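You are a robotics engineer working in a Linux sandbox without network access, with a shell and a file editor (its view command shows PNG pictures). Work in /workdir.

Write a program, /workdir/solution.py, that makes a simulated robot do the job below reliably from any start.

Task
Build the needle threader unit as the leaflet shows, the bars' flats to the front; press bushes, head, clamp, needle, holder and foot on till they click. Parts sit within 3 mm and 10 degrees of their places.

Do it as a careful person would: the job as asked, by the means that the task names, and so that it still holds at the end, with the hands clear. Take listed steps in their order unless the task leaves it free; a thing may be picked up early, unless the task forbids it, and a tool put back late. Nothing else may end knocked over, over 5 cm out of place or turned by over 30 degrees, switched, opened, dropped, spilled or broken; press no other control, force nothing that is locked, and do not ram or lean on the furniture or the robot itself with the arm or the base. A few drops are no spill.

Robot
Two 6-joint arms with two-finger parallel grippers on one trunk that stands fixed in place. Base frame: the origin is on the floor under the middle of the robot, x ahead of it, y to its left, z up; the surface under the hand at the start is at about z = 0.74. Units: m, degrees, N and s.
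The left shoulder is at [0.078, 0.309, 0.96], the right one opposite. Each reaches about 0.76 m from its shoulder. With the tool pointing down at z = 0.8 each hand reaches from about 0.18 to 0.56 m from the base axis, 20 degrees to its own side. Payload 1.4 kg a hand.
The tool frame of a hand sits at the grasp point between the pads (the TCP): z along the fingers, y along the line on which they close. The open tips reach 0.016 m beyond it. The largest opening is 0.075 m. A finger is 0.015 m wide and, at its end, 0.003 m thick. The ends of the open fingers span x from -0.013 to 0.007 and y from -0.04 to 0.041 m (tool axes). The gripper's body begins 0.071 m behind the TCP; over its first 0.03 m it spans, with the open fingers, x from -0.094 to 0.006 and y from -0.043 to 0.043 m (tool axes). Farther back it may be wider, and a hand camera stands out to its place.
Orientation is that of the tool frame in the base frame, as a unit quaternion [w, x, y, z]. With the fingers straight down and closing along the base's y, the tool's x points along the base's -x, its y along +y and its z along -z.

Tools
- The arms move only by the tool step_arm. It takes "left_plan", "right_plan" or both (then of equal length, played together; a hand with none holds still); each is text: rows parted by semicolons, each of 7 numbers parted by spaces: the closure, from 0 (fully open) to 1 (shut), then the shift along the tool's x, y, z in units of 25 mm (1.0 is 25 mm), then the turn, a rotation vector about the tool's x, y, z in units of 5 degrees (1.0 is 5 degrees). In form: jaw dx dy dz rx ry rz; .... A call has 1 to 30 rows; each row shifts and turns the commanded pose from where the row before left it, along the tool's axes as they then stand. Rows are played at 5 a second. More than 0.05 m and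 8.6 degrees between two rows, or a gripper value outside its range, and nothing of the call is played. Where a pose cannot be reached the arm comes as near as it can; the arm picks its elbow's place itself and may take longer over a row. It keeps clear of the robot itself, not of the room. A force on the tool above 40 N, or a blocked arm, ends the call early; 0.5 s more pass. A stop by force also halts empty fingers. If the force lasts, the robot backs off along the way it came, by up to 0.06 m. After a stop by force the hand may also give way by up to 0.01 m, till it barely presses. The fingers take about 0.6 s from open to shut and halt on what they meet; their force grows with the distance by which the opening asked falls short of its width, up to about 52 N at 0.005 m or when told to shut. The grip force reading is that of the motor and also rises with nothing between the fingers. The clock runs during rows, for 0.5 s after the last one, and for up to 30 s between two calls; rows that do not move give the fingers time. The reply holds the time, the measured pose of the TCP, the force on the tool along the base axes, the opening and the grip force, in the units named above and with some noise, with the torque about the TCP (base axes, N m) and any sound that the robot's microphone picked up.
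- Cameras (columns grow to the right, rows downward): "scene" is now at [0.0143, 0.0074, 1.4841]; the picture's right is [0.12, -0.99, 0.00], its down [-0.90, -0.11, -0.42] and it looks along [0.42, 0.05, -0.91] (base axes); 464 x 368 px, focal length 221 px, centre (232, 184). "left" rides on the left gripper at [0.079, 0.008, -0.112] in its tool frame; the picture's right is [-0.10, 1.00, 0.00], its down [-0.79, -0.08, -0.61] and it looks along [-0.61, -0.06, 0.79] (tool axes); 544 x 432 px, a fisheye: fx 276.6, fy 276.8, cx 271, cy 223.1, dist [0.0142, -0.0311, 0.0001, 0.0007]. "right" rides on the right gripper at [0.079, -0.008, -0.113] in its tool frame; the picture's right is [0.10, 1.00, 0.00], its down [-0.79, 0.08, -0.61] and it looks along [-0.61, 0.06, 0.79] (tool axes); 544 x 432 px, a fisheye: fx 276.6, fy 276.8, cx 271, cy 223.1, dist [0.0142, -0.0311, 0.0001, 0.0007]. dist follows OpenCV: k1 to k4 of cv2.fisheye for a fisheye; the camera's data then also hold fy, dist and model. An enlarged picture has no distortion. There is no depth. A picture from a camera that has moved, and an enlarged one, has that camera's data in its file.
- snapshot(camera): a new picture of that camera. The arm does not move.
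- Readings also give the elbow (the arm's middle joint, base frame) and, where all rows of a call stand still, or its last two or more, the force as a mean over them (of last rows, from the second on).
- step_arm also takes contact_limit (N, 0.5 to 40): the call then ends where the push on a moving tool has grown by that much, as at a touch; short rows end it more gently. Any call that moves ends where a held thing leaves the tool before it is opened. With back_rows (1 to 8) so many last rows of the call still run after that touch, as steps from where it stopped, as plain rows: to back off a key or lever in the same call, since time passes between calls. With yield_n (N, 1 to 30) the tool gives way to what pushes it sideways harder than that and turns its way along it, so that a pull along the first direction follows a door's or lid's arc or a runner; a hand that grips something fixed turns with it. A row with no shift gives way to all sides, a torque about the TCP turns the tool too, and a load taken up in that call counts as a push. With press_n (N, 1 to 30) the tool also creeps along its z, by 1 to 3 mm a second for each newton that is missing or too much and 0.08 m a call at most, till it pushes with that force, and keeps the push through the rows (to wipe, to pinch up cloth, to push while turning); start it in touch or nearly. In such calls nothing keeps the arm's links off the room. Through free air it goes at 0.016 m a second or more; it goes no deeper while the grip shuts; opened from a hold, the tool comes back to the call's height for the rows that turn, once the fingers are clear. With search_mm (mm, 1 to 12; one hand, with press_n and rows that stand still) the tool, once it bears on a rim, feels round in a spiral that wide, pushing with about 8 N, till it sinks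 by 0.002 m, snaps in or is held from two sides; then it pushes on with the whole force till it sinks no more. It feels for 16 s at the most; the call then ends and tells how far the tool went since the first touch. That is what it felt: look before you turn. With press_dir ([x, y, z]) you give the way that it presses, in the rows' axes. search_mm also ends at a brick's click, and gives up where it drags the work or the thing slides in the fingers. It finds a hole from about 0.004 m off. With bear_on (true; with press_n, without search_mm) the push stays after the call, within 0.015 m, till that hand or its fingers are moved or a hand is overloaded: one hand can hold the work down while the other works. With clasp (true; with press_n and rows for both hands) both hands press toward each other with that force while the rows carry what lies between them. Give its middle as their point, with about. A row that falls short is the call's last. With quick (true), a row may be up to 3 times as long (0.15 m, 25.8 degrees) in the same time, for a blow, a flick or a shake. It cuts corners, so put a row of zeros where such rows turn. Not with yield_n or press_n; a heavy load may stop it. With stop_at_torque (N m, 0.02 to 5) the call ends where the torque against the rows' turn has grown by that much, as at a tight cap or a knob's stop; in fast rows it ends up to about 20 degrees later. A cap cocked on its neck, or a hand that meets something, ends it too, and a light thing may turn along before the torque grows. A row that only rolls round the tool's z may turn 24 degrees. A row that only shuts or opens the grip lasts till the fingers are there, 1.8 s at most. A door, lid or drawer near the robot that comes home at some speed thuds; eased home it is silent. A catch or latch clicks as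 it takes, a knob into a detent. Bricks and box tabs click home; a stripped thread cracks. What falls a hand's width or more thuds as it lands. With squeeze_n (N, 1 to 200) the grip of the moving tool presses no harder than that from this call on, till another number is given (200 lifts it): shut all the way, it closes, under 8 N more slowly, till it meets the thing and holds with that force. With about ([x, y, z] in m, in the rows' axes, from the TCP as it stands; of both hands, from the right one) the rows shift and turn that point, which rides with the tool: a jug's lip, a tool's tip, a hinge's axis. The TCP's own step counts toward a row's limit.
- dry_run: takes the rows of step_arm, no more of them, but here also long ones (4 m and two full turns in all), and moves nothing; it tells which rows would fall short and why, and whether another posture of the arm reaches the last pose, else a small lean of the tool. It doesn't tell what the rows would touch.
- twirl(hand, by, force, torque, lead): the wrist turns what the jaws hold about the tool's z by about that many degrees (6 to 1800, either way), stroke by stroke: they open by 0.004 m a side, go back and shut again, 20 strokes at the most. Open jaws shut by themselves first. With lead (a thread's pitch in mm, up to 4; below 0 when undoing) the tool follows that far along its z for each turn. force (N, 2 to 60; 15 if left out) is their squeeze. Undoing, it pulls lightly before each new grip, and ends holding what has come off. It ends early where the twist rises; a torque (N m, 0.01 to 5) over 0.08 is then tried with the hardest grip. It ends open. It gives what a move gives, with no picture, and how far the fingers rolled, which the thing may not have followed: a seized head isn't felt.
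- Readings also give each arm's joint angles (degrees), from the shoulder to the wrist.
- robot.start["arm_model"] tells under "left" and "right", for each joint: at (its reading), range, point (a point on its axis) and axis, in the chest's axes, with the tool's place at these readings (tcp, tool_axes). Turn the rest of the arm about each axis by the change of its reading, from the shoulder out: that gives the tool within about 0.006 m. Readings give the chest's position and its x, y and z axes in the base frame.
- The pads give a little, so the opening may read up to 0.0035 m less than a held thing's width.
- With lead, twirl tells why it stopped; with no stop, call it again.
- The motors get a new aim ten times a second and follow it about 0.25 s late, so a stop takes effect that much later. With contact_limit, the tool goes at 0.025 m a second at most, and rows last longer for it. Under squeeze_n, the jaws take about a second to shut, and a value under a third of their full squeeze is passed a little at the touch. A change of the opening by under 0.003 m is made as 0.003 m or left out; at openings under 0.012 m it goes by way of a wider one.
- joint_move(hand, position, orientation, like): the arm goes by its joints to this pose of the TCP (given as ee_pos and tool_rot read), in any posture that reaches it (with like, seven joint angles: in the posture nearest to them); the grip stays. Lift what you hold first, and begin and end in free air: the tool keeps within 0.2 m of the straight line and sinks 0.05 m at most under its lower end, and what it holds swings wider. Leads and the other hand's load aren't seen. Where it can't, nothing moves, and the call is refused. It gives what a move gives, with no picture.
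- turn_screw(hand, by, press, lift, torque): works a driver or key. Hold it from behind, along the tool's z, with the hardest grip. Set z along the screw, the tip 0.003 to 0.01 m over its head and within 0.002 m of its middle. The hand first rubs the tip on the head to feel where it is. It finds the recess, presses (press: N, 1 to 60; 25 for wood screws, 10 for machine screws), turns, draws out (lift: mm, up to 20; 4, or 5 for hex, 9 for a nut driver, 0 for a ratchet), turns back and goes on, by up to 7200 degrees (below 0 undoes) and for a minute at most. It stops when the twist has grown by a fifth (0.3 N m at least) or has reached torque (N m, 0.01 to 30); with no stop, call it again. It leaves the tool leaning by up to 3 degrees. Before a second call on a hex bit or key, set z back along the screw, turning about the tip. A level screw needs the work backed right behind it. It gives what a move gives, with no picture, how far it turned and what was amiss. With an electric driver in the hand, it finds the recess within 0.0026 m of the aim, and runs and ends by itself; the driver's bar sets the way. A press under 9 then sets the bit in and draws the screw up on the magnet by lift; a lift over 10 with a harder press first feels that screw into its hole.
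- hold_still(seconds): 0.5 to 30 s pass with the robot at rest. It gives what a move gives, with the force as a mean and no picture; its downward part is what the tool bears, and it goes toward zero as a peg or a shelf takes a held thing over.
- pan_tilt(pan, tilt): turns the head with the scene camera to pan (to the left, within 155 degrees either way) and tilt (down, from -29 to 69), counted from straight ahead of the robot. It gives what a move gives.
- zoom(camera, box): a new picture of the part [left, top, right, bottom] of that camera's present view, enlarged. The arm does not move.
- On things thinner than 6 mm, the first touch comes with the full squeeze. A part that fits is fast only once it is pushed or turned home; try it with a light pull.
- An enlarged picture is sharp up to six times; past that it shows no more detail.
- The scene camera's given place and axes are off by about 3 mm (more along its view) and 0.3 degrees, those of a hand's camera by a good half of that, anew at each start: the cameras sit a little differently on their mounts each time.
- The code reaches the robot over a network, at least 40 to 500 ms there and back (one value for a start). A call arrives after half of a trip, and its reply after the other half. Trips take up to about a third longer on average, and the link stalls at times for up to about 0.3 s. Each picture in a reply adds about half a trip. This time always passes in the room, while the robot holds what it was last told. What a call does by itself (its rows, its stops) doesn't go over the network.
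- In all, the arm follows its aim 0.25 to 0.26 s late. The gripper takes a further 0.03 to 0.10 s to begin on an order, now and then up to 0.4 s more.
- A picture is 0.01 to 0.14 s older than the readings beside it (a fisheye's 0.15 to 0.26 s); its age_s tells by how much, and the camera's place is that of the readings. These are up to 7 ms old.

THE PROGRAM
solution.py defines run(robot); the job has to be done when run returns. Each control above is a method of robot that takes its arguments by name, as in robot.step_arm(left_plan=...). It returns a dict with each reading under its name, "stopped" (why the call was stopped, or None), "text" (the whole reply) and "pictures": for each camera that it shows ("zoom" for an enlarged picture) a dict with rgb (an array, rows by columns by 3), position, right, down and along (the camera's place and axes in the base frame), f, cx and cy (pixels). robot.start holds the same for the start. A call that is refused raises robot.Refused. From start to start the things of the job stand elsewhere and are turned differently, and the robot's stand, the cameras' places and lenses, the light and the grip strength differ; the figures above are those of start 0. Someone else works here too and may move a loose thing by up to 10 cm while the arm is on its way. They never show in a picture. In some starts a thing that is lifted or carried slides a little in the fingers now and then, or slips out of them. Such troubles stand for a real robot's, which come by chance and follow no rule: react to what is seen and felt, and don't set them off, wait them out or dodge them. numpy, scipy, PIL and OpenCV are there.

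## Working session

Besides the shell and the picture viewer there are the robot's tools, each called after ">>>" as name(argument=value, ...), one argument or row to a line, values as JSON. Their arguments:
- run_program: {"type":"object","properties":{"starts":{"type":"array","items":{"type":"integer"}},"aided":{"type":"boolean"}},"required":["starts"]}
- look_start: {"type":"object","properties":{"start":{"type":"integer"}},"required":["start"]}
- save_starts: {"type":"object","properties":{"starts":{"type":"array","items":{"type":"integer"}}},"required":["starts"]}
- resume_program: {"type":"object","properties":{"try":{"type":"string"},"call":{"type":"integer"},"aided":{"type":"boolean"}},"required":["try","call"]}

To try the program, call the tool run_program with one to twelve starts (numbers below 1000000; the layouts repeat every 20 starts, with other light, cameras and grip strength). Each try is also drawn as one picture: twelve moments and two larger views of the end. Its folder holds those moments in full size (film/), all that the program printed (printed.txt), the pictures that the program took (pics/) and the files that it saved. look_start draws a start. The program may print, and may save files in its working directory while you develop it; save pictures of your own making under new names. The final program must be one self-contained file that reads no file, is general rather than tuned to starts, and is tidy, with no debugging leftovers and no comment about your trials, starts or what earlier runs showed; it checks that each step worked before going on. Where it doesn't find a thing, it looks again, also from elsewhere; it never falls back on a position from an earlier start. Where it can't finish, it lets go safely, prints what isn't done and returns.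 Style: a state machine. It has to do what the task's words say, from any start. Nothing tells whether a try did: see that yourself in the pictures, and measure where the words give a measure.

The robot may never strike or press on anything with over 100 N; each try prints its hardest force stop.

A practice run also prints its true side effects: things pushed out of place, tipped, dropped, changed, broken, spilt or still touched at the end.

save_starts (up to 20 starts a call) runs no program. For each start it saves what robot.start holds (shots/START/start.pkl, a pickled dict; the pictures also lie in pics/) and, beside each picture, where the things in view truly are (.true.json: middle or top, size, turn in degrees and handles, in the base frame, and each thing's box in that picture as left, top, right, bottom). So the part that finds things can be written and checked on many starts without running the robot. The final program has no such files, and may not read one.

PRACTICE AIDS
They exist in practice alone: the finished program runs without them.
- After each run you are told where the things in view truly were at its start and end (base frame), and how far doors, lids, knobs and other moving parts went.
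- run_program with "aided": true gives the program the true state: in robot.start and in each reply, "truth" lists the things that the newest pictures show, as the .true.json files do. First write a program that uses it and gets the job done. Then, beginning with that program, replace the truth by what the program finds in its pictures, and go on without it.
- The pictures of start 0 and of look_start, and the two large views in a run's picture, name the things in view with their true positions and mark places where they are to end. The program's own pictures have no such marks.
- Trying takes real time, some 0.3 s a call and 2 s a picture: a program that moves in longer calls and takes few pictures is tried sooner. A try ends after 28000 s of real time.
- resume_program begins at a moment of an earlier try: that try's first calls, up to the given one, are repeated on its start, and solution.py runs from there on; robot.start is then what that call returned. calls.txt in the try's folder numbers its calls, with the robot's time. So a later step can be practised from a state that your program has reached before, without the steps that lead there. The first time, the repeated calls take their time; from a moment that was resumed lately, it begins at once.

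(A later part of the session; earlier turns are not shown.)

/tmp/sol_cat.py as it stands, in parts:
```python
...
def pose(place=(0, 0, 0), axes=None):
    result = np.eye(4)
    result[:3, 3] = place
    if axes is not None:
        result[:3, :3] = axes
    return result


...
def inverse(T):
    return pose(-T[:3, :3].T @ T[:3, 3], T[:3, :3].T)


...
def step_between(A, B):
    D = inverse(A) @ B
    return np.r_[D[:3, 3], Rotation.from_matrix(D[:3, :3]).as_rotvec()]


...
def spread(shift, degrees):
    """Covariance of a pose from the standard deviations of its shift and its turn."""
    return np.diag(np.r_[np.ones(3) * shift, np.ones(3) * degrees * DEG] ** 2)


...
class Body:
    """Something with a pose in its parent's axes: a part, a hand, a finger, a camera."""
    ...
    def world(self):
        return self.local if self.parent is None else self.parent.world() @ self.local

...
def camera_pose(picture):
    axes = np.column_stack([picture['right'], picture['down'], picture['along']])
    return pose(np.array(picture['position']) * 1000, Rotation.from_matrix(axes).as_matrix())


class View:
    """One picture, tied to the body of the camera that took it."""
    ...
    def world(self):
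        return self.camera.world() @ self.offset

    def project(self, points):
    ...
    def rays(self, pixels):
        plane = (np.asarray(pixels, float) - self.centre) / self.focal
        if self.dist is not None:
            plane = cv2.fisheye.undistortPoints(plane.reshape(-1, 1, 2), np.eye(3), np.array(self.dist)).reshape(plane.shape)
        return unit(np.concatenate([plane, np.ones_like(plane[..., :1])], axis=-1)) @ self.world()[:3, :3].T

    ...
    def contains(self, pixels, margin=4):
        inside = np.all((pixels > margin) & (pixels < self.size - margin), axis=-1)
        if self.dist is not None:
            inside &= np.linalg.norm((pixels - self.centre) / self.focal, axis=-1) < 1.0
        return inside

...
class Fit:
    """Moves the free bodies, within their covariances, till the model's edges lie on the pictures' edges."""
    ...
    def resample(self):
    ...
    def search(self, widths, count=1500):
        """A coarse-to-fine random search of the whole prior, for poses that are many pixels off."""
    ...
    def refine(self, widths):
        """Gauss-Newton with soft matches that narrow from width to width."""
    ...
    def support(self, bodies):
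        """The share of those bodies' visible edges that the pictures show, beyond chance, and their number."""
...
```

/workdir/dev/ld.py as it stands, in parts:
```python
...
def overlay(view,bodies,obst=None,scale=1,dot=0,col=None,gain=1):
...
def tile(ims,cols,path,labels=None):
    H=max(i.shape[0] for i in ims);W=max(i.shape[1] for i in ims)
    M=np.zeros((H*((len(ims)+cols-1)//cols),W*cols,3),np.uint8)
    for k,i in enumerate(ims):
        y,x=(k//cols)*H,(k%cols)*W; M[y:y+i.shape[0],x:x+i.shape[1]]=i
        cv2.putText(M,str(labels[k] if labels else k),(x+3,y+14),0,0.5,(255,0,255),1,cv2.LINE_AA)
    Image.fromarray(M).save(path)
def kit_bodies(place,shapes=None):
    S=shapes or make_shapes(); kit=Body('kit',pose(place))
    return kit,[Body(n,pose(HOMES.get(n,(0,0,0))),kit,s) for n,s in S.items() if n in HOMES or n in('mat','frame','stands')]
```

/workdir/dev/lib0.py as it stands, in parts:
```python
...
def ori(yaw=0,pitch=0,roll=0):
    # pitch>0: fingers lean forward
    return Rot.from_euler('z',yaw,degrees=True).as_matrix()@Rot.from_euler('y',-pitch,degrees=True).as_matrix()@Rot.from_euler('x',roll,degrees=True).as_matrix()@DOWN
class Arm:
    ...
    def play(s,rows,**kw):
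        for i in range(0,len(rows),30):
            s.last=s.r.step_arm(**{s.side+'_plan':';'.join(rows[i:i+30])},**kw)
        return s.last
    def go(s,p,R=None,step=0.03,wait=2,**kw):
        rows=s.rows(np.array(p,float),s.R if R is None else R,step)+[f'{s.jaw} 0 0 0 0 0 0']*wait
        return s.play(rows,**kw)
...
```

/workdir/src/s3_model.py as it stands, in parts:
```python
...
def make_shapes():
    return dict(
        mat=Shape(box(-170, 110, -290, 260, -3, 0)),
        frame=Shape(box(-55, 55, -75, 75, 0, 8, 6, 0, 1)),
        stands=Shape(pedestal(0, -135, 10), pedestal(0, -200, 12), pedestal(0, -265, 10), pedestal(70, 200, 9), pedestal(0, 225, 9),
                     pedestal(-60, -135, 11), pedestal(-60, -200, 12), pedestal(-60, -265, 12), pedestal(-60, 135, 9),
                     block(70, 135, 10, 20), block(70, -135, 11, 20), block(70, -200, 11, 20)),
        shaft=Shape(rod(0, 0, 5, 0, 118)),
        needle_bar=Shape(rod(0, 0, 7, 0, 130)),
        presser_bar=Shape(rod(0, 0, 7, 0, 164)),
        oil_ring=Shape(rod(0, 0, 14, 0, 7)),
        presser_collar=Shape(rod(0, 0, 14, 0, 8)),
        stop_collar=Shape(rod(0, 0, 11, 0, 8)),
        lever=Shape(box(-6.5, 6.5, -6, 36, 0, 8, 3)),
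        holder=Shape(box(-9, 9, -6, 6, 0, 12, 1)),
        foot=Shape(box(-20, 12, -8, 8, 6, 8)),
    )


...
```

View /workdir/runs/007_start0/film.png

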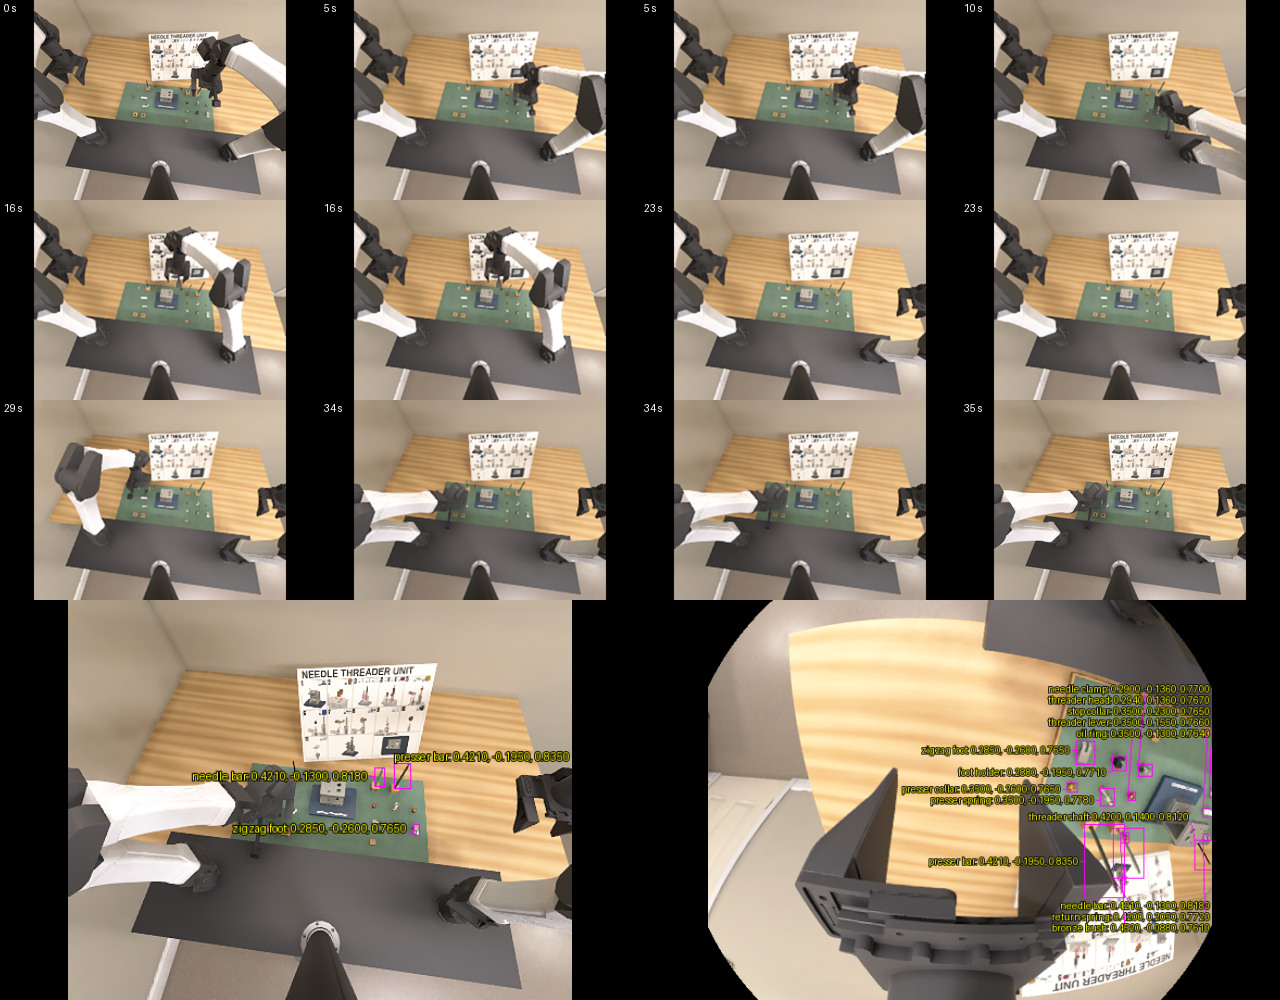

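```bash
cd /workdir; cat > solution.py <<'EOF'
import sys,os; sys.path.insert(0,'/workdir/dev')
from lib0 import *; import kin1
import ld
def run(robot):
    no=int(os.getcwd().split('start')[-1]); out=open('log.txt','w')
    K=np.array({4:(500,105,753),12:(450,5,753)}[no%20],float)
    kit,B=ld.kit_bodies(K); log=[]
    F=dict(clamp=(-60,-138,18),holder=(-60,-200,18),foot=(-64,-265,12),needle=(-120,-135,20),ring=(0,-135,10),spring=(0,-200,22),collar=(0,-265,10),
      nb=(70,-135,15),pb=(70,-200,15),nt=(70,-135,120),pt=(70,-200,154),head=(-57,131,13),lever=(0,150,12),stop=(0,225,10),rs=(70,200,18),sb=(70,135,15),st=(70,135,108),
      bb=(-120,135,5),bb2=(-120,190,5),top=(0,-15,100),pin=(-15,30,115),low=(-5,-10,30),low2=(-15,20,30),bc=(-50,-65,5),bc2=(-50,65,5))
    for k,b in enumerate({4:[(550,357,761),(403,9,761)],12:[(546,232,761),(292,9,761)]}[no%20]): F[f'bush{k}']=np.array(b)-K
    def shoot(A,names,tag,wide=()):
        A.play([f'{A.jaw} 0 0 0 0 0 0']*10); robot.hold_still(seconds=2)
        r=robot.hold_still(seconds=0.5); st={k:v for k,v in r.items() if k not in('text','pictures','truth')}
        c=robot.snapshot(camera=A.side)['pictures'][A.side]; grp=dict(tag=tag,side=A.side,state=st,pics=[('snap',c)],K=K); log.append(grp)
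        C=ld.camera_pose(c); tool=ld.Body('h',C@ld.pose((0,0,130))); cam=ld.Body('c',ld.pose((0,0,-130)),tool); tool.cov=ld.spread(5,3)
        v=ld.View(c,cam); f=ld.Fit([v],B,B,[tool]); f.search([12,6,3]); f.refine([3,2,1.5,1,1])
        print(tag,A.last['stopped'],f.support(B),ld.step_between(f.priors[0],tool.local)*[1,1,1,57,57,57],file=out,flush=True)
        if f.support(B)[0]<0.2: tool.local=f.priors[0]
        for n,w in [(n,100) for n in names]+[(n,200) for n in wide]:
            u=v.project(np.array(F[n])+K)
            if not v.contains(u): continue
            x=int(np.clip(u[0]-w/2,0,544-w)); y=int(np.clip(u[1]-w/2,0,432-w))
            grp['pics'].append((n,robot.zoom(camera=A.side,box=[x,y,x+w,y+w])['pictures']['zoom']))
        pickle.dump(log,open('log.pkl','wb'))
    def visit(A,p,yaw,pitch,names,wide=()):
        sg=1 if A.side=='left' else -1; p=(np.array(p)+K)/1000; R=ori(yaw,pitch); cam=p+R@[0.079,0,-0.112]
        if not kin1.ok(sg,p,R) or (cam[0]<0.19 and cam[2]<0.9): print('skip',p,yaw,pitch,file=out); return
        up=p.copy(); up[2]=0.975; Ru=R
        if not kin1.ok(sg,up,R): up[2]=0.94
        q=A.p.copy(); q[2]=0.975; A.go(q,wait=0); A.go(up,Ru,wait=1); A.go(p,R,step=0.015)
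        shoot(A,names,f'{A.side} {p} {yaw} {pitch}',wide)
    R=Arm(robot,'right'); L=Arm(robot,'left')
    L.go([0.3,0.45,1.0],ori(0,0))
    visit(R,(10,-167,70),0,0,['clamp','holder','foot','needle','ring','spring'])
    visit(R,(-50,-135,65),0,0,['clamp','needle','holder'])
    visit(R,(-50,-235,60),0,25,['foot','holder','collar','spring'])
    visit(R,(-165,-150,45),0,48,['needle','clamp','holder'])
    visit(R,(-100,-235,45),0,48,['foot','holder','collar','spring','pb'])
    visit(R,(20,-167,175),0,40,['nt','pt','nb','pb'])
    visit(R,(-70,-290,60),70,40,['foot','holder','clamp','needle','collar','spring'])
    visit(R,(-120,-190,55),70,45,['needle','clamp','holder'])
    visit(R,(30,-250,170),60,45,['nt','pt','pb','nb'])
    visit(R,(-30,-90,140),60,45,['top','pin','low','bc'],['top','low'])
    visit(R,(-60,-10,130),0,35,['top','pin','low','low2','bush1'],['top','low'])
    q=R.p.copy(); q[2]=0.98; R.go(q); R.go([0.3,-0.45,0.9],ori(0,0))
    for A in (R,L):
        A.go([0.3,0.47*(1 if A is L else -1),0.84],ori(0,0))
        for jaw in (0,0.33,0.66,0.85,1.0):
            A.jaw=jaw; r=A.play([f'{A.jaw} 0 0 0 0 0 0']*8); r=robot.hold_still(seconds=0.5)
            st={k:v for k,v in r.items() if k not in('text','pictures','truth')}
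            c=robot.snapshot(camera=A.side)['pictures'][A.side]; grp=dict(tag='fingers',side=A.side,state=st,pics=[('snap',c)],K=K); log.append(grp)
            for box in ([[172,160,372,360]] if jaw<0.5 else [[172,160,372,360],[227,165,317,255]]): grp['pics'].append(('f',robot.zoom(camera=A.side,box=box)['pictures']['zoom']))
        A.jaw=0; A.play(['0 0 0 0 0 0 0']*4)
    visit(L,(10,150,60),0,0,['head','lever','bb','bb2','stop'])
    visit(L,(40,185,70),0,10,['lever','stop','rs','head'])
    visit(L,(-100,140,40),0,45,['head','lever','sb','stop','rs'])
    visit(L,(20,150,135),0,40,['st','sb','rs','bush0'])
    visit(L,(-50,200,55),-80,45,['head','lever','bb'])
    visit(L,(30,260,60),-70,40,['stop','rs','lever','bush0'])
    visit(L,(-10,80,150),-70,40,['top','pin','low','bc2'],['top','low'])
    visit(L,(-10,0,150),0,20,['top','pin','low','low2'],['top','low'])
    visit(L,(-90,0,70),0,40,['low','low2','bc','bc2','bush1'],['top','low'])
    q=L.p.copy(); q[2]=0.98; L.go(q)
    pickle.dump(log,open('log.pkl','wb'))
EOF
```

```text
(no output)
```

>>> run_program(
  starts=[4,12],
)

```text
start 4: the program ran to its end; ended at 381 s after 276 calls; force stops 1, the hardest at 40 N; side effects: none; picture: runs/013_start4/film.png
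truly, at the start (base frame, m): threader shaft middle [0.57, 0.24, 0.812], turned -90.0 degrees; needle bar middle [0.571, -0.03, 0.818], turned -90.0 degrees; presser bar middle [0.571, -0.095, 0.835], turned -90.0 degrees; oil ring middle [0.5, -0.03, 0.764], turned -90.0 degrees; presser spring middle [0.5, -0.095, 0.778], turned -90.0 degrees; presser collar middle [0.5, -0.16, 0.765], turned -90.0 degrees; return spring middle [0.57, 0.305, 0.772], turned -90.0 degrees; threader lever middle [0.5, 0.255, 0.766], turned -90.0 degrees; stop collar middle [0.5, 0.33, 0.765], turned -90.0 degrees; bronze bush middle [0.55, 0.357, 0.761], turned -161.0 degrees; bronze bush middle [0.403, 0.009, 0.761], turned -150.0 degrees; threader head middle [0.444, 0.236, 0.767], turned -90.0 degrees; needle clamp middle [0.44, -0.036, 0.77], turned -90.0 degrees; foot holder middle [0.438, -0.095, 0.771], turned -90.0 degrees; zigzag foot middle [0.435, -0.16, 0.765], turned -90.0 degrees; head frame middle [0.5, 0.105, 0.818], turned -90.0 degrees
truly, at the end (base frame, m): threader shaft middle [0.57, 0.24, 0.812], turned -90.0 degrees; needle bar middle [0.571, -0.03, 0.818], turned -90.0 degrees; presser bar middle [0.571, -0.095, 0.835], turned -90.0 degrees; oil ring middle [0.5, -0.03, 0.764], turned -90.0 degrees; presser spring middle [0.5, -0.095, 0.778], turned -90.0 degrees; presser collar middle [0.5, -0.16, 0.765], turned -90.0 degrees; return spring middle [0.57, 0.305, 0.772], turned -90.0 degrees; threader lever middle [0.5, 0.255, 0.766], turned -90.0 degrees; stop collar middle [0.5, 0.33, 0.765], turned -90.0 degrees; bronze bush middle [0.55, 0.357, 0.761], turned -161.0 degrees; bronze bush middle [0.403, 0.009, 0.761], turned -150.0 degrees; threader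 head middle [0.444, 0.236, 0.767], turned -90.0 degrees; needle clamp middle [0.44, -0.036, 0.77], turned -90.0 degrees; machine needle middle [0.38, -0.03, 0.772], turned -90.0 degrees; foot holder middle [0.438, -0.095, 0.771], turned -90.0 degrees; zigzag foot middle [0.435, -0.16, 0.765], turned -90.0 degrees

start 12: the program ran to its end; ended at 305 s after 274 calls; force stops 2, the hardest at 40 N; side effects: none; picture: runs/013_start12/film.png
truly, at the start (base frame, m): threader shaft middle [0.52, 0.14, 0.812], turned -90.0 degrees; needle bar middle [0.521, -0.13, 0.818], turned -90.0 degrees; presser bar middle [0.521, -0.195, 0.835], turned -90.0 degrees; oil ring middle [0.45, -0.13, 0.764], turned -90.0 degrees; presser spring middle [0.45, -0.195, 0.778], turned -90.0 degrees; presser collar middle [0.45, -0.26, 0.765], turned -90.0 degrees; return spring middle [0.52, 0.205, 0.772], turned -90.0 degrees; threader lever middle [0.45, 0.155, 0.766], turned -90.0 degrees; stop collar middle [0.45, 0.23, 0.765], turned -90.0 degrees; bronze bush middle [0.546, 0.232, 0.761], turned -4.0 degrees; bronze bush middle [0.292, 0.009, 0.761], turned 31.0 degrees; threader head middle [0.394, 0.136, 0.767], turned -90.0 degrees; needle clamp middle [0.39, -0.136, 0.77], turned -90.0 degrees; foot holder middle [0.388, -0.195, 0.771], turned -90.0 degrees; zigzag foot middle [0.385, -0.26, 0.765], turned -90.0 degrees; head frame middle [0.45, 0.005, 0.818], turned -90.0 degrees
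truly, at the end (base frame, m): threader shaft middle [0.52, 0.141, 0.812], turned -89.0 degrees; needle bar middle [0.521, -0.13, 0.818], turned -90.0 degrees; presser bar middle [0.52, -0.195, 0.835], turned -90.0 degrees; oil ring middle [0.45, -0.13, 0.764], turned -90.0 degrees; presser spring middle [0.45, -0.195, 0.778], turned -90.0 degrees; presser collar middle [0.45, -0.26, 0.765], turned -90.0 degrees; return spring middle [0.52, 0.205, 0.772], turned -90.0 degrees; threader lever middle [0.45, 0.155, 0.766], turned -90.0 degrees; stop collar middle [0.45, 0.23, 0.765], turned -90.0 degrees; bronze bush middle [0.546, 0.232, 0.761], turned -4.0 degrees; bronze bush middle [0.292, 0.009, 0.761], turned 31.0 degrees; threader head middle [0.394, 0.136, 0.767], turned -90.0 degrees; needle clamp middle [0.39, -0.136, 0.77], turned -90.0 degrees; machine needle middle [0.33, -0.13, 0.772], turned -90.0 degrees; foot holder middle [0.388, -0.195, 0.771], turned -90.0 degrees; zigzag foot middle [0.385, -0.26, 0.765], turned -90.0 degrees
```

```bash
cd /workdir; cut -c1-200 runs/013_start4/log.txt runs/013_start12/log.txt; grep -n -i -B1 'stop' runs/013_start4/calls.txt | cut -c1-250 | head; head -5 runs/013_start4/calls.txt | cut -c1-200
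```

```text
skip [ 0.51 -0.06  0.82] 0 0
right [ 0.45 -0.03  0.82] 0 0 None (np.float64(0.28653948205214924), np.int64(1234)) [-5.36  2.06  5.5   2.88  0.21 -1.12]
right [ 0.45 -0.13  0.81] 0 25 None (np.float64(0.16889667549077636), np.int64(1037)) [-2.97 -0.07  2.83  2.08  1.06 -1.05]
right [ 0.34 -0.04  0.8 ] 0 48 None (np.float64(0.4215863131470389), np.int64(1029)) [-4.61 -2.68  3.04  1.66  1.12 -1.94]
right [ 0.4  -0.13  0.8 ] 0 48 None (np.float64(0.3312795066516945), np.int64(920)) [-3.2  -1.98  2.75  1.57  1.27 -1.35]
right [ 0.52 -0.06  0.93] 0 40 None (np.float64(0.4214838326060269), np.int64(592)) [-2.15 -5.38  7.2   3.08  1.33 -1.06]
right [ 0.43 -0.18  0.81] 70 40 None (np.float64(0.2436799300571969), np.int64(917)) [-3.19  1.22  5.67  0.25  1.42  0.86]
right [ 0.38 -0.09  0.81] 70 45 None (np.float64(0.39114876699251216), np.int64(1052)) [-5.03 -0.87  1.26  1.08  1.27  0.87]
right [ 0.53 -0.14  0.92] 60 45 None (np.float64(0.4452999763860805), np.int64(708)) [-1.61  2.87 11.19  1.88  1.74  0.37]
right [0.47 0.01 0.89] 60 45 None (np.float64(0.47005279294841396), np.int64(846)) [-5.44 -8.44  1.75  1.36  1.36  1.14]
right [0.44 0.1  0.88] 0 35 None (np.float64(0.4064604177817852), np.int64(1037)) [-5.41 -6.03  6.78  2.42  0.71 -1.88]
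left [0.51 0.26 0.81] 0 0 None (np.float64(0.36174293960485693), np.int64(931)) [ 3.51  1.27 -1.29  6.09  1.12 -1.66]
left [0.54 0.29 0.82] 0 10 None (np.float64(0.2850948644812286), np.int64(782)) [ 0.56 -2.28 -1.48  6.51  0.78 -2.  ]
left [0.4  0.24 0.79] 0 45 None (np.float64(0.2786478432373077), np.int64(1103)) [ 5.43 -0.76  0.42  6.45  0.17 -1.73]
left [0.52 0.26 0.89] 0 40 None (np.float64(0.4539952135175879), np.int64(772)) [ 1.01 -9.77  2.76  5.37  0.47 -1.12]
left [0.45 0.3  0.81] -80 45 None (np.float64(0.24360581549729046), np.int64(1054)) [ 5.23 -1.23  2.18 -0.9   0.96 -4.85]
left [0.53 0.36 0.81] -70 40 None (np.float64(0.288620244429687), np.int64(930)) [ 1.13 -3.99  9.   -0.19  0.38 -5.41]
left [0.49 0.18 0.9 ] -70 40 None (np.float64(0.4431770487723368), np.int64(933)) [  5.24 -10.79  -3.15   1.29   0.4   -5.59]
left [0.49 0.1  0.9 ] 0 20 None (np.float64(0.4330560390145124), np.int64(1140)) [ 7.69 -5.81  1.14  4.33  1.89 -0.34]
left [0.41 0.1  0.82] 0 40 None (np.float64(0.4037160096221873), np.int64(1317)) [ 7.99 -8.27 -0.62  3.63  1.55  0.26]
right [ 0.46 -0.16  0.82] 0 0 None (np.float64(0.29339319678456993), np.int64(1300)) [0.   0.75 7.68 2.69 1.   0.99]
right [ 0.4  -0.13  0.82] 0 0 None (np.float64(0.22070385808544027), np.int64(1289)) [-1.6   0.18  4.33  0.27  0.2   0.35]
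right [ 0.4  -0.23  0.81] 0 25 None (np.float64(0.2024020648320276), np.int64(1068)) [1.78 2.95 3.06 0.98 1.4  0.22]
skip [ 0.28 -0.14  0.8 ] 0 48
right [ 0.35 -0.23  0.8 ] 0 48 None (np.float64(0.2899293619986498), np.int64(1102)) [ 0.71  1.35  1.74 -0.14  1.08  0.32]
right [ 0.47 -0.16  0.93] 0 40 None (np.float64(0.3825982359554015), np.int64(846)) [-2.19 -0.37  7.16  2.51  1.67  0.36]
right [ 0.38 -0.28  0.81] 70 40 None (np.float64(0.14249549273941273), np.int64(1161)) [-2.73 10.25 14.7   0.28 -0.26  0.53]
right [ 0.33 -0.18  0.81] 70 45 None (np.float64(0.23951124292207646), np.int64(1135)) [-4.08  2.9   2.01 -0.89  0.65 -0.3 ]
right [ 0.48 -0.24  0.92] 60 45 None (np.float64(0.34195388760191825), np.int64(895)) [-0.84 -2.95  9.06 -0.83  0.98  1.37]
right [ 0.42 -0.09  0.89] 60 45 None (np.float64(0.3541644693653624), np.int64(853)) [-2.05  0.1   2.14  0.91  1.2   0.64]
right [ 0.39 -0.01  0.88] 0 35 None (np.float64(0.31116437541175884), np.int64(1118)) [-2.45 -6.72  5.1   0.56  1.    0.54]
left [0.46 0.15 0.81] 0 0 None (np.float64(0.31871323888631675), np.int64(986)) [ 0.71 -1.51  8.26  4.02  1.51 -3.92]
left [0.49 0.19 0.82] 0 10 None (np.float64(0.28340308597327135), np.int64(776)) [ 0.66 -3.89  8.32  3.9   1.39 -4.04]
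left [0.35 0.14 0.79] 0 45 None (np.float64(0.2965398542767373), np.int64(1138)) [ 1.13 -1.23  2.47  2.05  0.94 -3.81]
left [0.47 0.15 0.89] 0 40 None (np.float64(0.40344870022260537), np.int64(716)) [-1.34 -4.9   6.49  2.98  0.73 -3.53]
left [0.4  0.2  0.81] -80 45 None (np.float64(0.15088733768665188), np.int64(1156)) [-2.28  0.07  2.41 -0.04  1.71 -4.25]
left [0.48 0.27 0.81] -70 40 None (np.float64(0.24192305502167064), np.int64(965)) [-4.32 -2.61  8.37 -0.82  1.43 -4.54]
left [0.44 0.09 0.9 ] -70 40 None (np.float64(0.3416230437098363), np.int64(987)) [-1.86 -7.59  0.38 -0.07  1.34 -5.25]
left [0.44 0.01 0.9 ] 0 20 None (np.float64(0.32768931138847823), np.int64(1246)) [-0.13 -6.88  5.74  1.92  2.1  -3.1 ]
left [0.36 0.01 0.82] 0 40 None (np.float64(0.270233746723829), np.int64(1237)) [  5.09 -10.18   6.18   1.07   0.18  -4.74]
1 2.7 s step_arm
2 3.7 s step_arm
3 7.1 s step_arm
4 10.1 s step_arm
5 12.9 s step_arm
```

View /workdir/runs/013_start12/film.png

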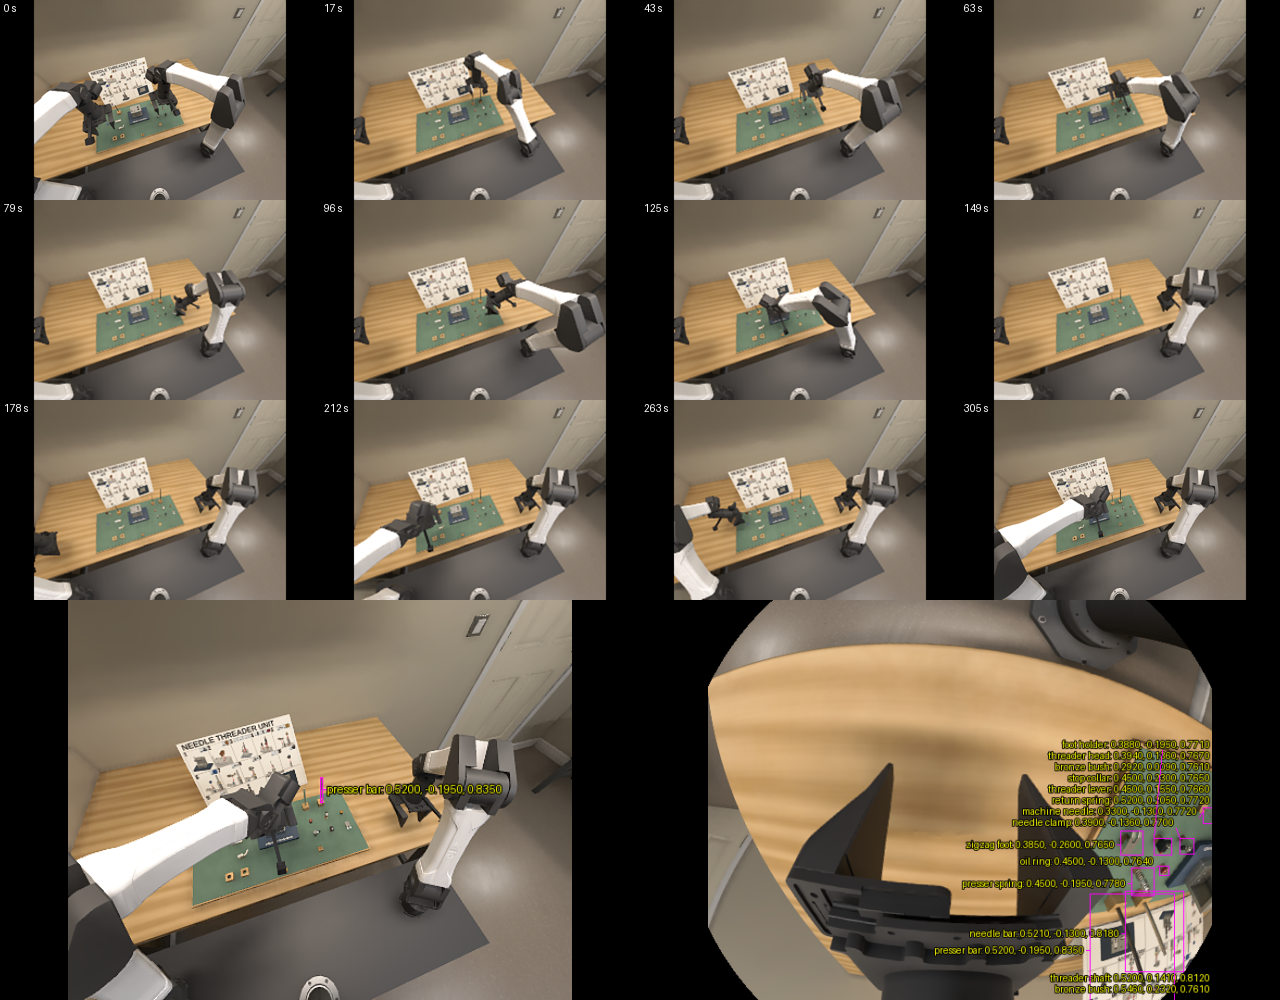

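```bash
cd /workdir; cat > /tmp/t3.py <<'EOF'
import sys; sys.path.insert(0,'/workdir/dev')
from ld import *
G=pickle.load(open('runs/013_start4/log.pkl','rb'))+pickle.load(open('runs/013_start12/log.pkl','rb'))
L=pickle.load(open('runs/007_start0/log.pkl','rb'))
for k,(kind,c,t) in enumerate(L):
    if kind=='snap': G.append(dict(tag='old',side='right' if k<20 else 'left',state=None,pics=[('snap',c)],K=np.array([350,5,753.])))
    else: G[-1]['pics'].append(('z',c))
pickle.dump(G,open('dev/groups.pkl','wb'))
for i,g in enumerate(G):
    if g['tag']!='fingers': print(i,g['tag'],' '.join(n for n,c in g['pics'][1:]))
ims=[];lab=[]
for i,g in enumerate(G[:29]):
    for j,(n,c) in enumerate(g['pics']):
        if n in('top','low') and c['f']<1100: ims.append(c['rgb']);lab.append(f'{i}.{j} {n}')
tile(ims[:9],3,'/tmp/a.png',lab)
EOF
python3 /tmp/t3.py
```

```text
0 right [ 0.45 -0.03  0.82] 0 0 clamp needle holder
1 right [ 0.45 -0.13  0.81] 0 25 foot holder collar spring
2 right [ 0.34 -0.04  0.8 ] 0 48 needle clamp holder
3 right [ 0.4  -0.13  0.8 ] 0 48 foot holder collar spring pb
4 right [ 0.52 -0.06  0.93] 0 40 nt pt nb pb
5 right [ 0.43 -0.18  0.81] 70 40 foot holder clamp needle collar spring
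6 right [ 0.38 -0.09  0.81] 70 45 needle clamp holder
7 right [ 0.53 -0.14  0.92] 60 45 nt pt pb nb
8 right [0.47 0.01 0.89] 60 45 top pin low bc top low
9 right [0.44 0.1  0.88] 0 35 top pin low low2 bush1 top low
20 left [0.51 0.26 0.81] 0 0 head lever bb bb2 stop
21 left [0.54 0.29 0.82] 0 10 lever stop rs head
22 left [0.4  0.24 0.79] 0 45 head lever sb stop rs
23 left [0.52 0.26 0.89] 0 40 st sb rs bush0
24 left [0.45 0.3  0.81] -80 45 head lever bb
25 left [0.53 0.36 0.81] -70 40 stop rs lever bush0
26 left [0.49 0.18 0.9 ] -70 40 top pin low bc2 top low
27 left [0.49 0.1  0.9 ] 0 20 top pin low low2 top low
28 left [0.41 0.1  0.82] 0 40 low low2 bc bc2 bush1 top low
29 right [ 0.46 -0.16  0.82] 0 0 clamp holder foot ring spring
30 right [ 0.4  -0.13  0.82] 0 0 clamp needle holder
31 right [ 0.4  -0.23  0.81] 0 25 foot holder collar spring
32 right [ 0.35 -0.23  0.8 ] 0 48 foot holder collar spring pb
33 right [ 0.47 -0.16  0.93] 0 40 nt pt nb pb
34 right [ 0.38 -0.28  0.81] 70 40 foot holder clamp needle collar spring
35 right [ 0.33 -0.18  0.81] 70 45 needle clamp holder
36 right [ 0.48 -0.24  0.92] 60 45 nt pt pb nb
37 right [ 0.42 -0.09  0.89] 60 45 top pin low bc top low
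38 right [ 0.39 -0.01  0.88] 0 35 top pin low low2 top low
49 left [0.46 0.15 0.81] 0 0 head lever stop
50 left [0.49 0.19 0.82] 0 10 lever stop rs
51 left [0.35 0.14 0.79] 0 45 head lever sb stop rs
52 left [0.47 0.15 0.89] 0 40 st sb rs bush0
53 left [0.4  0.2  0.81] -80 45 head lever bb
54 left [0.48 0.27 0.81] -70 40 stop rs lever bush0
55 left [0.44 0.09 0.9 ] -70 40 top pin low bc2 top low
56 left [0.44 0.01 0.9 ] 0 20 top pin low low2 top low
57 left [0.36 0.01 0.82] 0 40 low low2 bc bc2 bush1 top low
58 old z z z z z z
59 old z z z z z z z z z z
60 old z z z
61 old z z z z z
62 old z z z z z z z z
```

View /tmp/a.png

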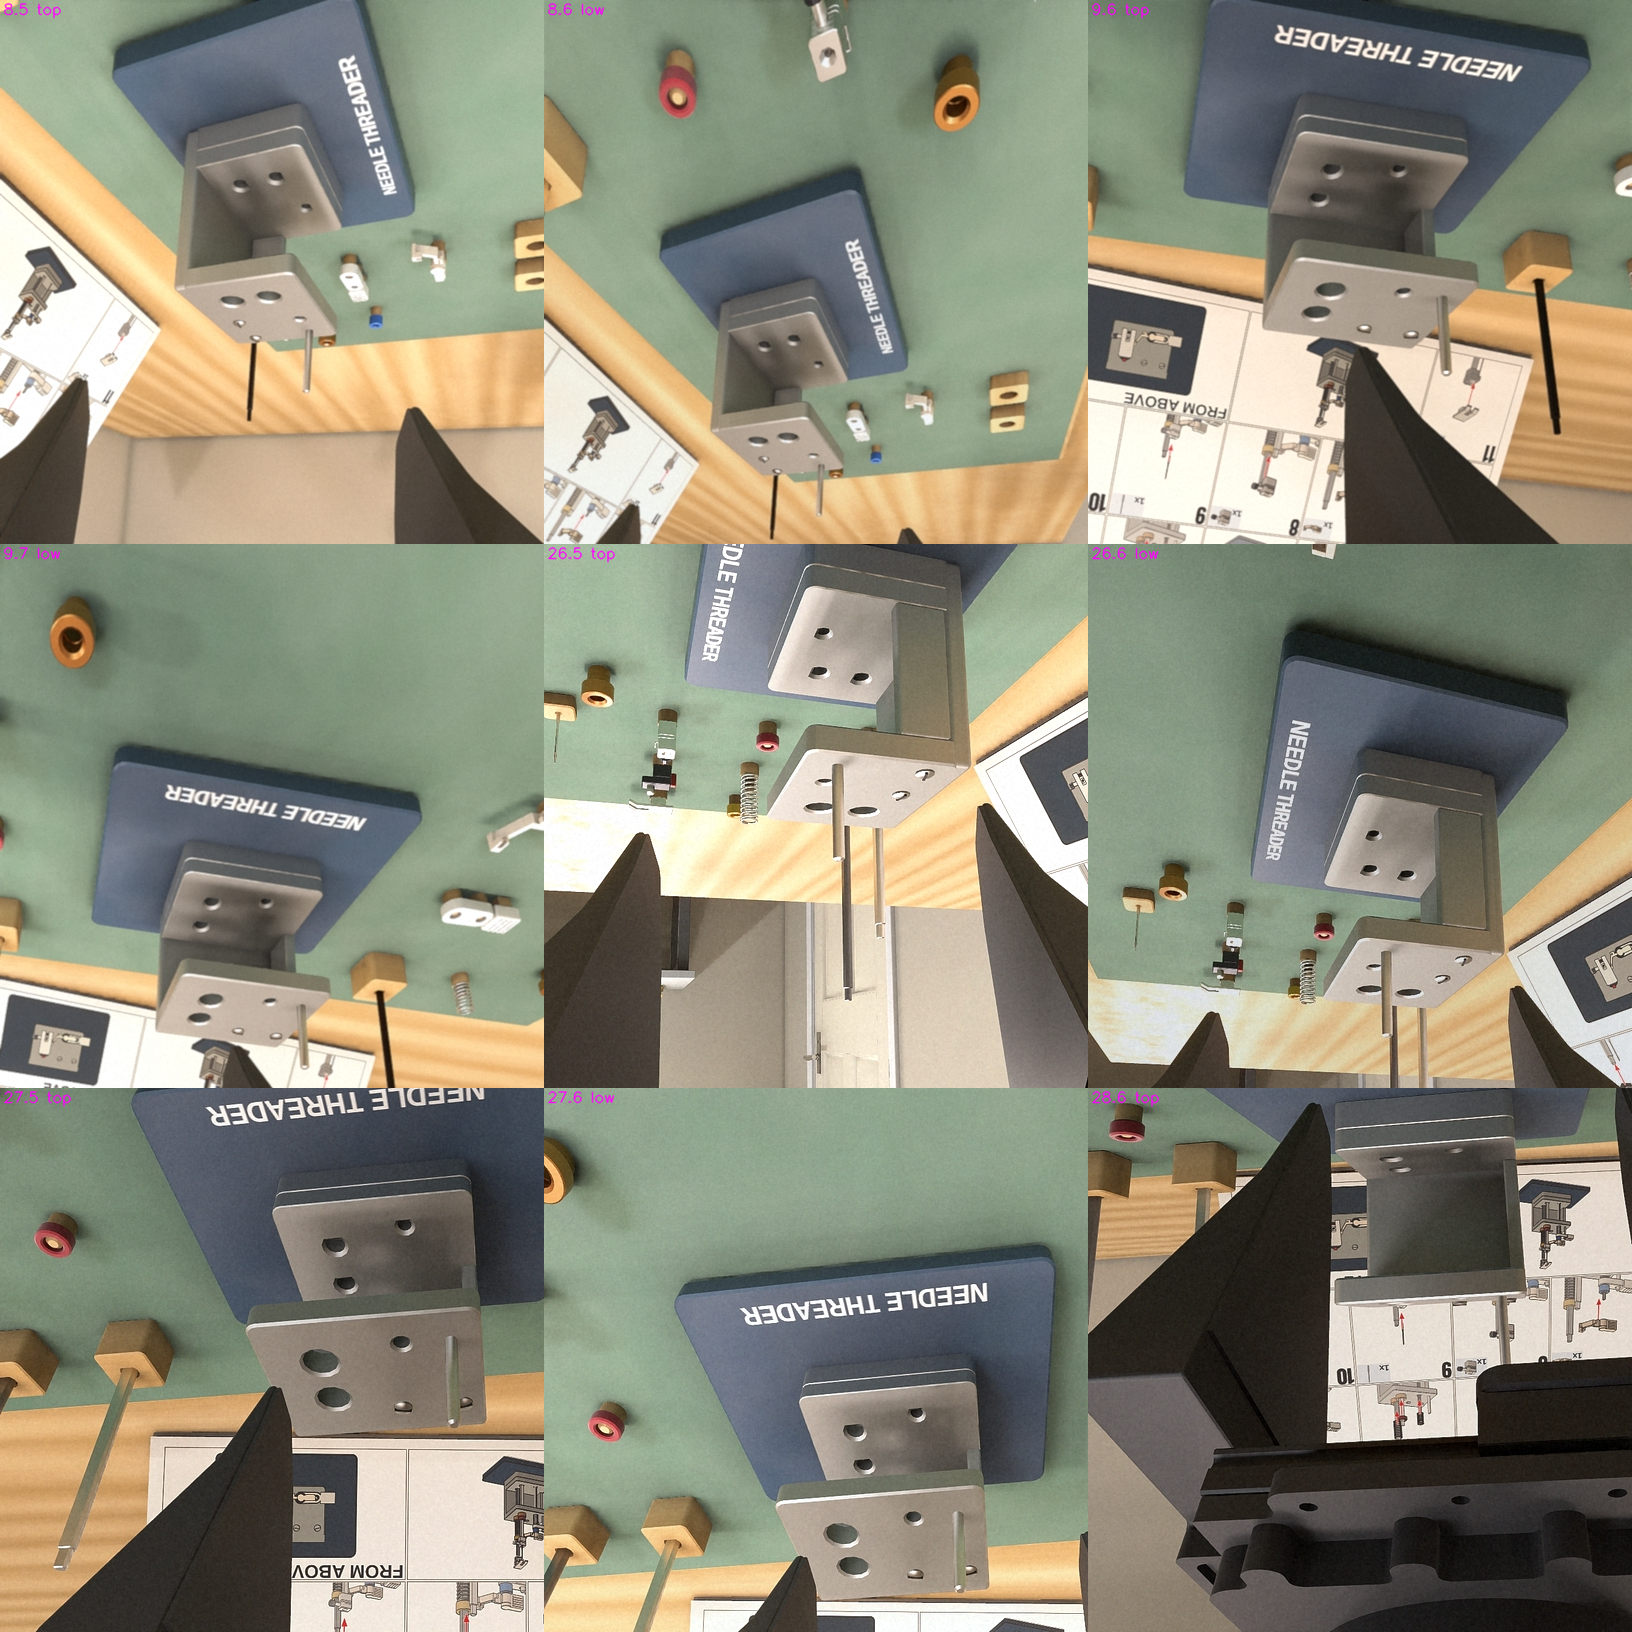

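```bash
cd /workdir; cat >> dev/ld.py <<'EOF'
def group_views(g,sel=None):
    C=camera_pose(g['pics'][0][1]); tool=Body('h',C@pose((0,0,130))); cam=Body('c',pose((0,0,-130)),tool); tool.cov=spread(6,3.5)
    return tool,cam,[View(c,cam,inverse(C)@camera_pose(c)) for n,c in g['pics']]
def tri(obs):
    A=0;b=0
    for v,u in obs:
        d=v.rays(np.array([u],float))[0]; M=np.eye(3)-np.outer(d,d); A=A+M; b=b+M@v.world()[:3,3]
    X=np.linalg.solve(A,b); return X,max(np.linalg.norm(v.project(X)-u) for v,u in obs)
EOF
sed -i 's/box(-170, 110, -290, 260, -3, 0)/box(-175, 110, -305, 280, -3, 0)/; s/box(-55, 55, -75, 75, 0, 8, 6, 0, 1)/box(-55, 55, -75, 75, 0, 10, 6, 0, 1)/' src/s3_model.py
cat > /tmp/t4.py <<'EOF'
import sys; sys.path.insert(0,'/workdir/dev')
from ld import *
G=pickle.load(open('dev/groups.pkl','rb')); kit,B=kit_bodies(G[0]['K']); V={};ims=[]
for i,j in ((8,5),(9,6),(26,5),(27,5)):
    tool,cam,vs=group_views(G[i]); F=Fit(vs[:1],B,B,[tool]); F.search([12,6,3]); F.refine([3,2,1.5,1]); F.views=[vs[0],vs[j],vs[j+1]]; F.resample(); F.refine([6,4,3,2,1.5,1]); V[i]=vs[j]; ims.append(overlay(vs[j+1],B,dot=0.8))
P=dict(A=[(268,296),(242,289),(274,264),(320,272)],B=[(232,301),(228,312),(318,267),(335,310)],C=[(300,319),(315,292),(280,238),(401,256)],D=[(307,390),(358,373),(295,315),(453,335)],
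E=[(276,178),(244,170),(275,129),(335,157)],s1=[(240,324),(276,329),(357,252),(403,318)],s2=[(256,340),(323,334),(380,230),(466,315)],G=[(295,272),(205,256),(224,273),(245,230)],H=[(337,340),(391,279),(260,200),(484,216)],
I=[(177,289),(175,330),None,None],J=[None,None,(426,222),(486,336)],K=[(306,138),(204,129),(223,145),(273,118)],L=[None,(381,156),(264,40),(473,102)],M=[None,(345,213),(348,59),None])
for n,us in P.items():
    X,e=tri([(v,u) for v,u in zip(V.values(),us) if u]); print(n,X-G[0]['K'],round(e,1))
tile(ims,2,'/tmp/a.png')
EOF
python3 /tmp/t4.py
```

```text
A [  0.07 -11.6   91.44] 2.7
B [ 19.05 -11.38  91.  ] 3.6
C [-5.54 16.76 91.85] 3.3
D [ -4.47  32.93 124.82] 3.6
E [ -1.46 -11.69  30.84] 0.8
s1 [25.84 12.7  91.86] 2.5
s2 [25.91 35.07 91.69] 3.4
G [-18.47 -30.6   91.29] 5.7
H [-18.54  43.28  91.51] 7.7
I [ 38.73 -31.23  92.26] 0.4
J [40.24 41.88 89.51] 3.5
K [-20.68 -32.27  30.4 ] 7.5
L [-19.39  42.14  30.31] 3.0
M [11.55 41.94 32.52] 4.4
```

View /tmp/a.png

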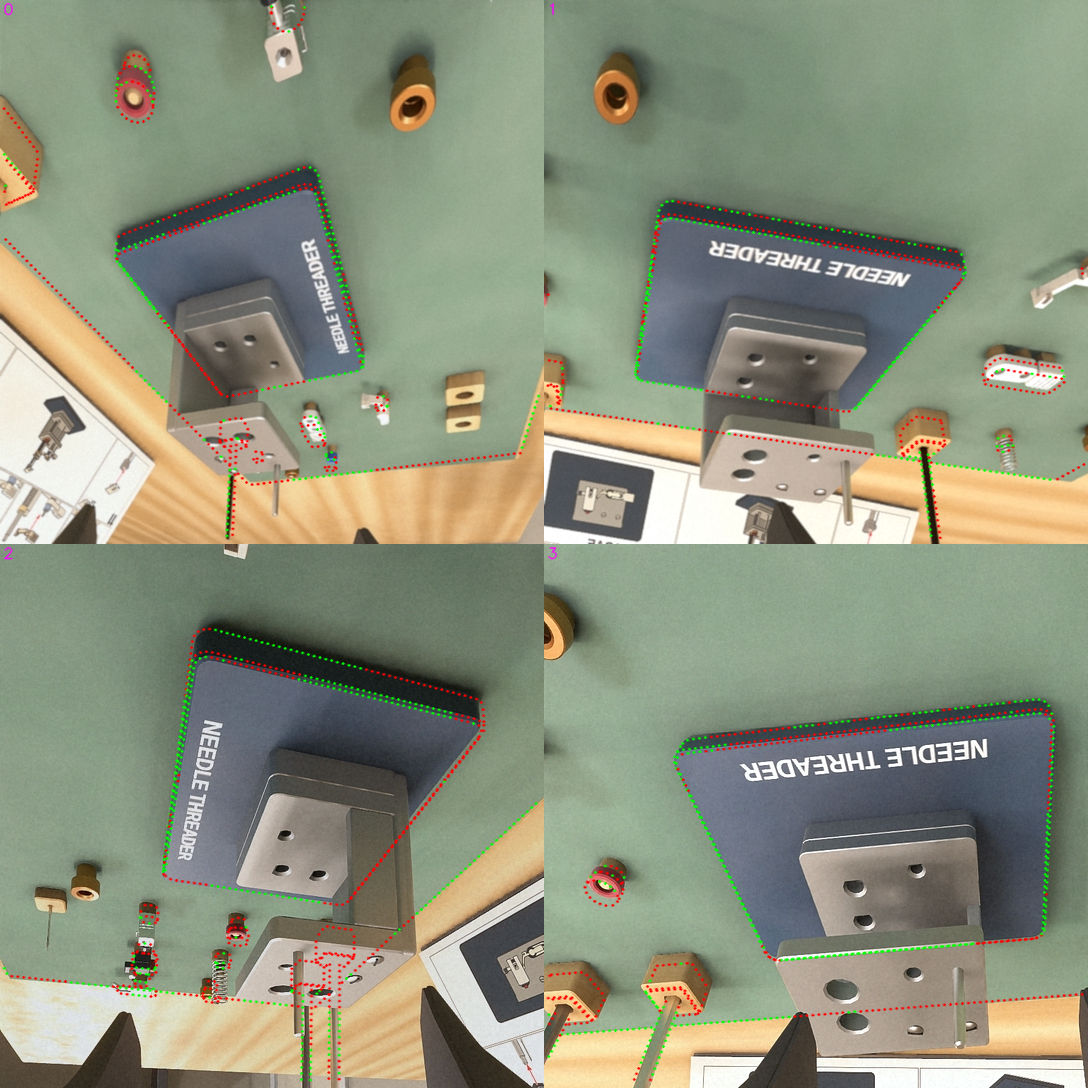

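```bash
cd /workdir; cat > dev/show.py <<'EOF'
import sys; sys.path.insert(0,'/workdir/dev')
from ld import *
G=pickle.load(open('/workdir/dev/groups.pkl','rb'))
cols,crop,size=int(sys.argv[1]),int(sys.argv[2]),int(sys.argv[3]); ims=[];lab=[]
for a in sys.argv[4:]:
    i,n=a.split('.'); g=G[int(i)]; j=int(n) if n.isdigit() else [p[0] for p in g['pics']].index(n)
    im=g['pics'][j][1]['rgb']; h,w=im.shape[:2]; im=im[max(0,h//2-crop):h//2+crop,max(0,w//2-crop):w//2+crop]
    im=(255*(im/255.)**0.75).astype(np.uint8)
    ims.append(cv2.resize(im,None,fx=size/im.shape[1],fy=size/im.shape[1],interpolation=cv2.INTER_CUBIC)); lab.append(a)
tile(ims,cols,'/tmp/a.png',lab)
EOF
python3 dev/show.py 4 170 420 0.clamp 2.clamp 6.clamp 30.clamp 2.holder 5.holder 6.holder 29.holder 3.foot 5.foot 34.foot 29.foot 0.needle 2.needle 6.needle 35.needle
```

```text
(no output)
```

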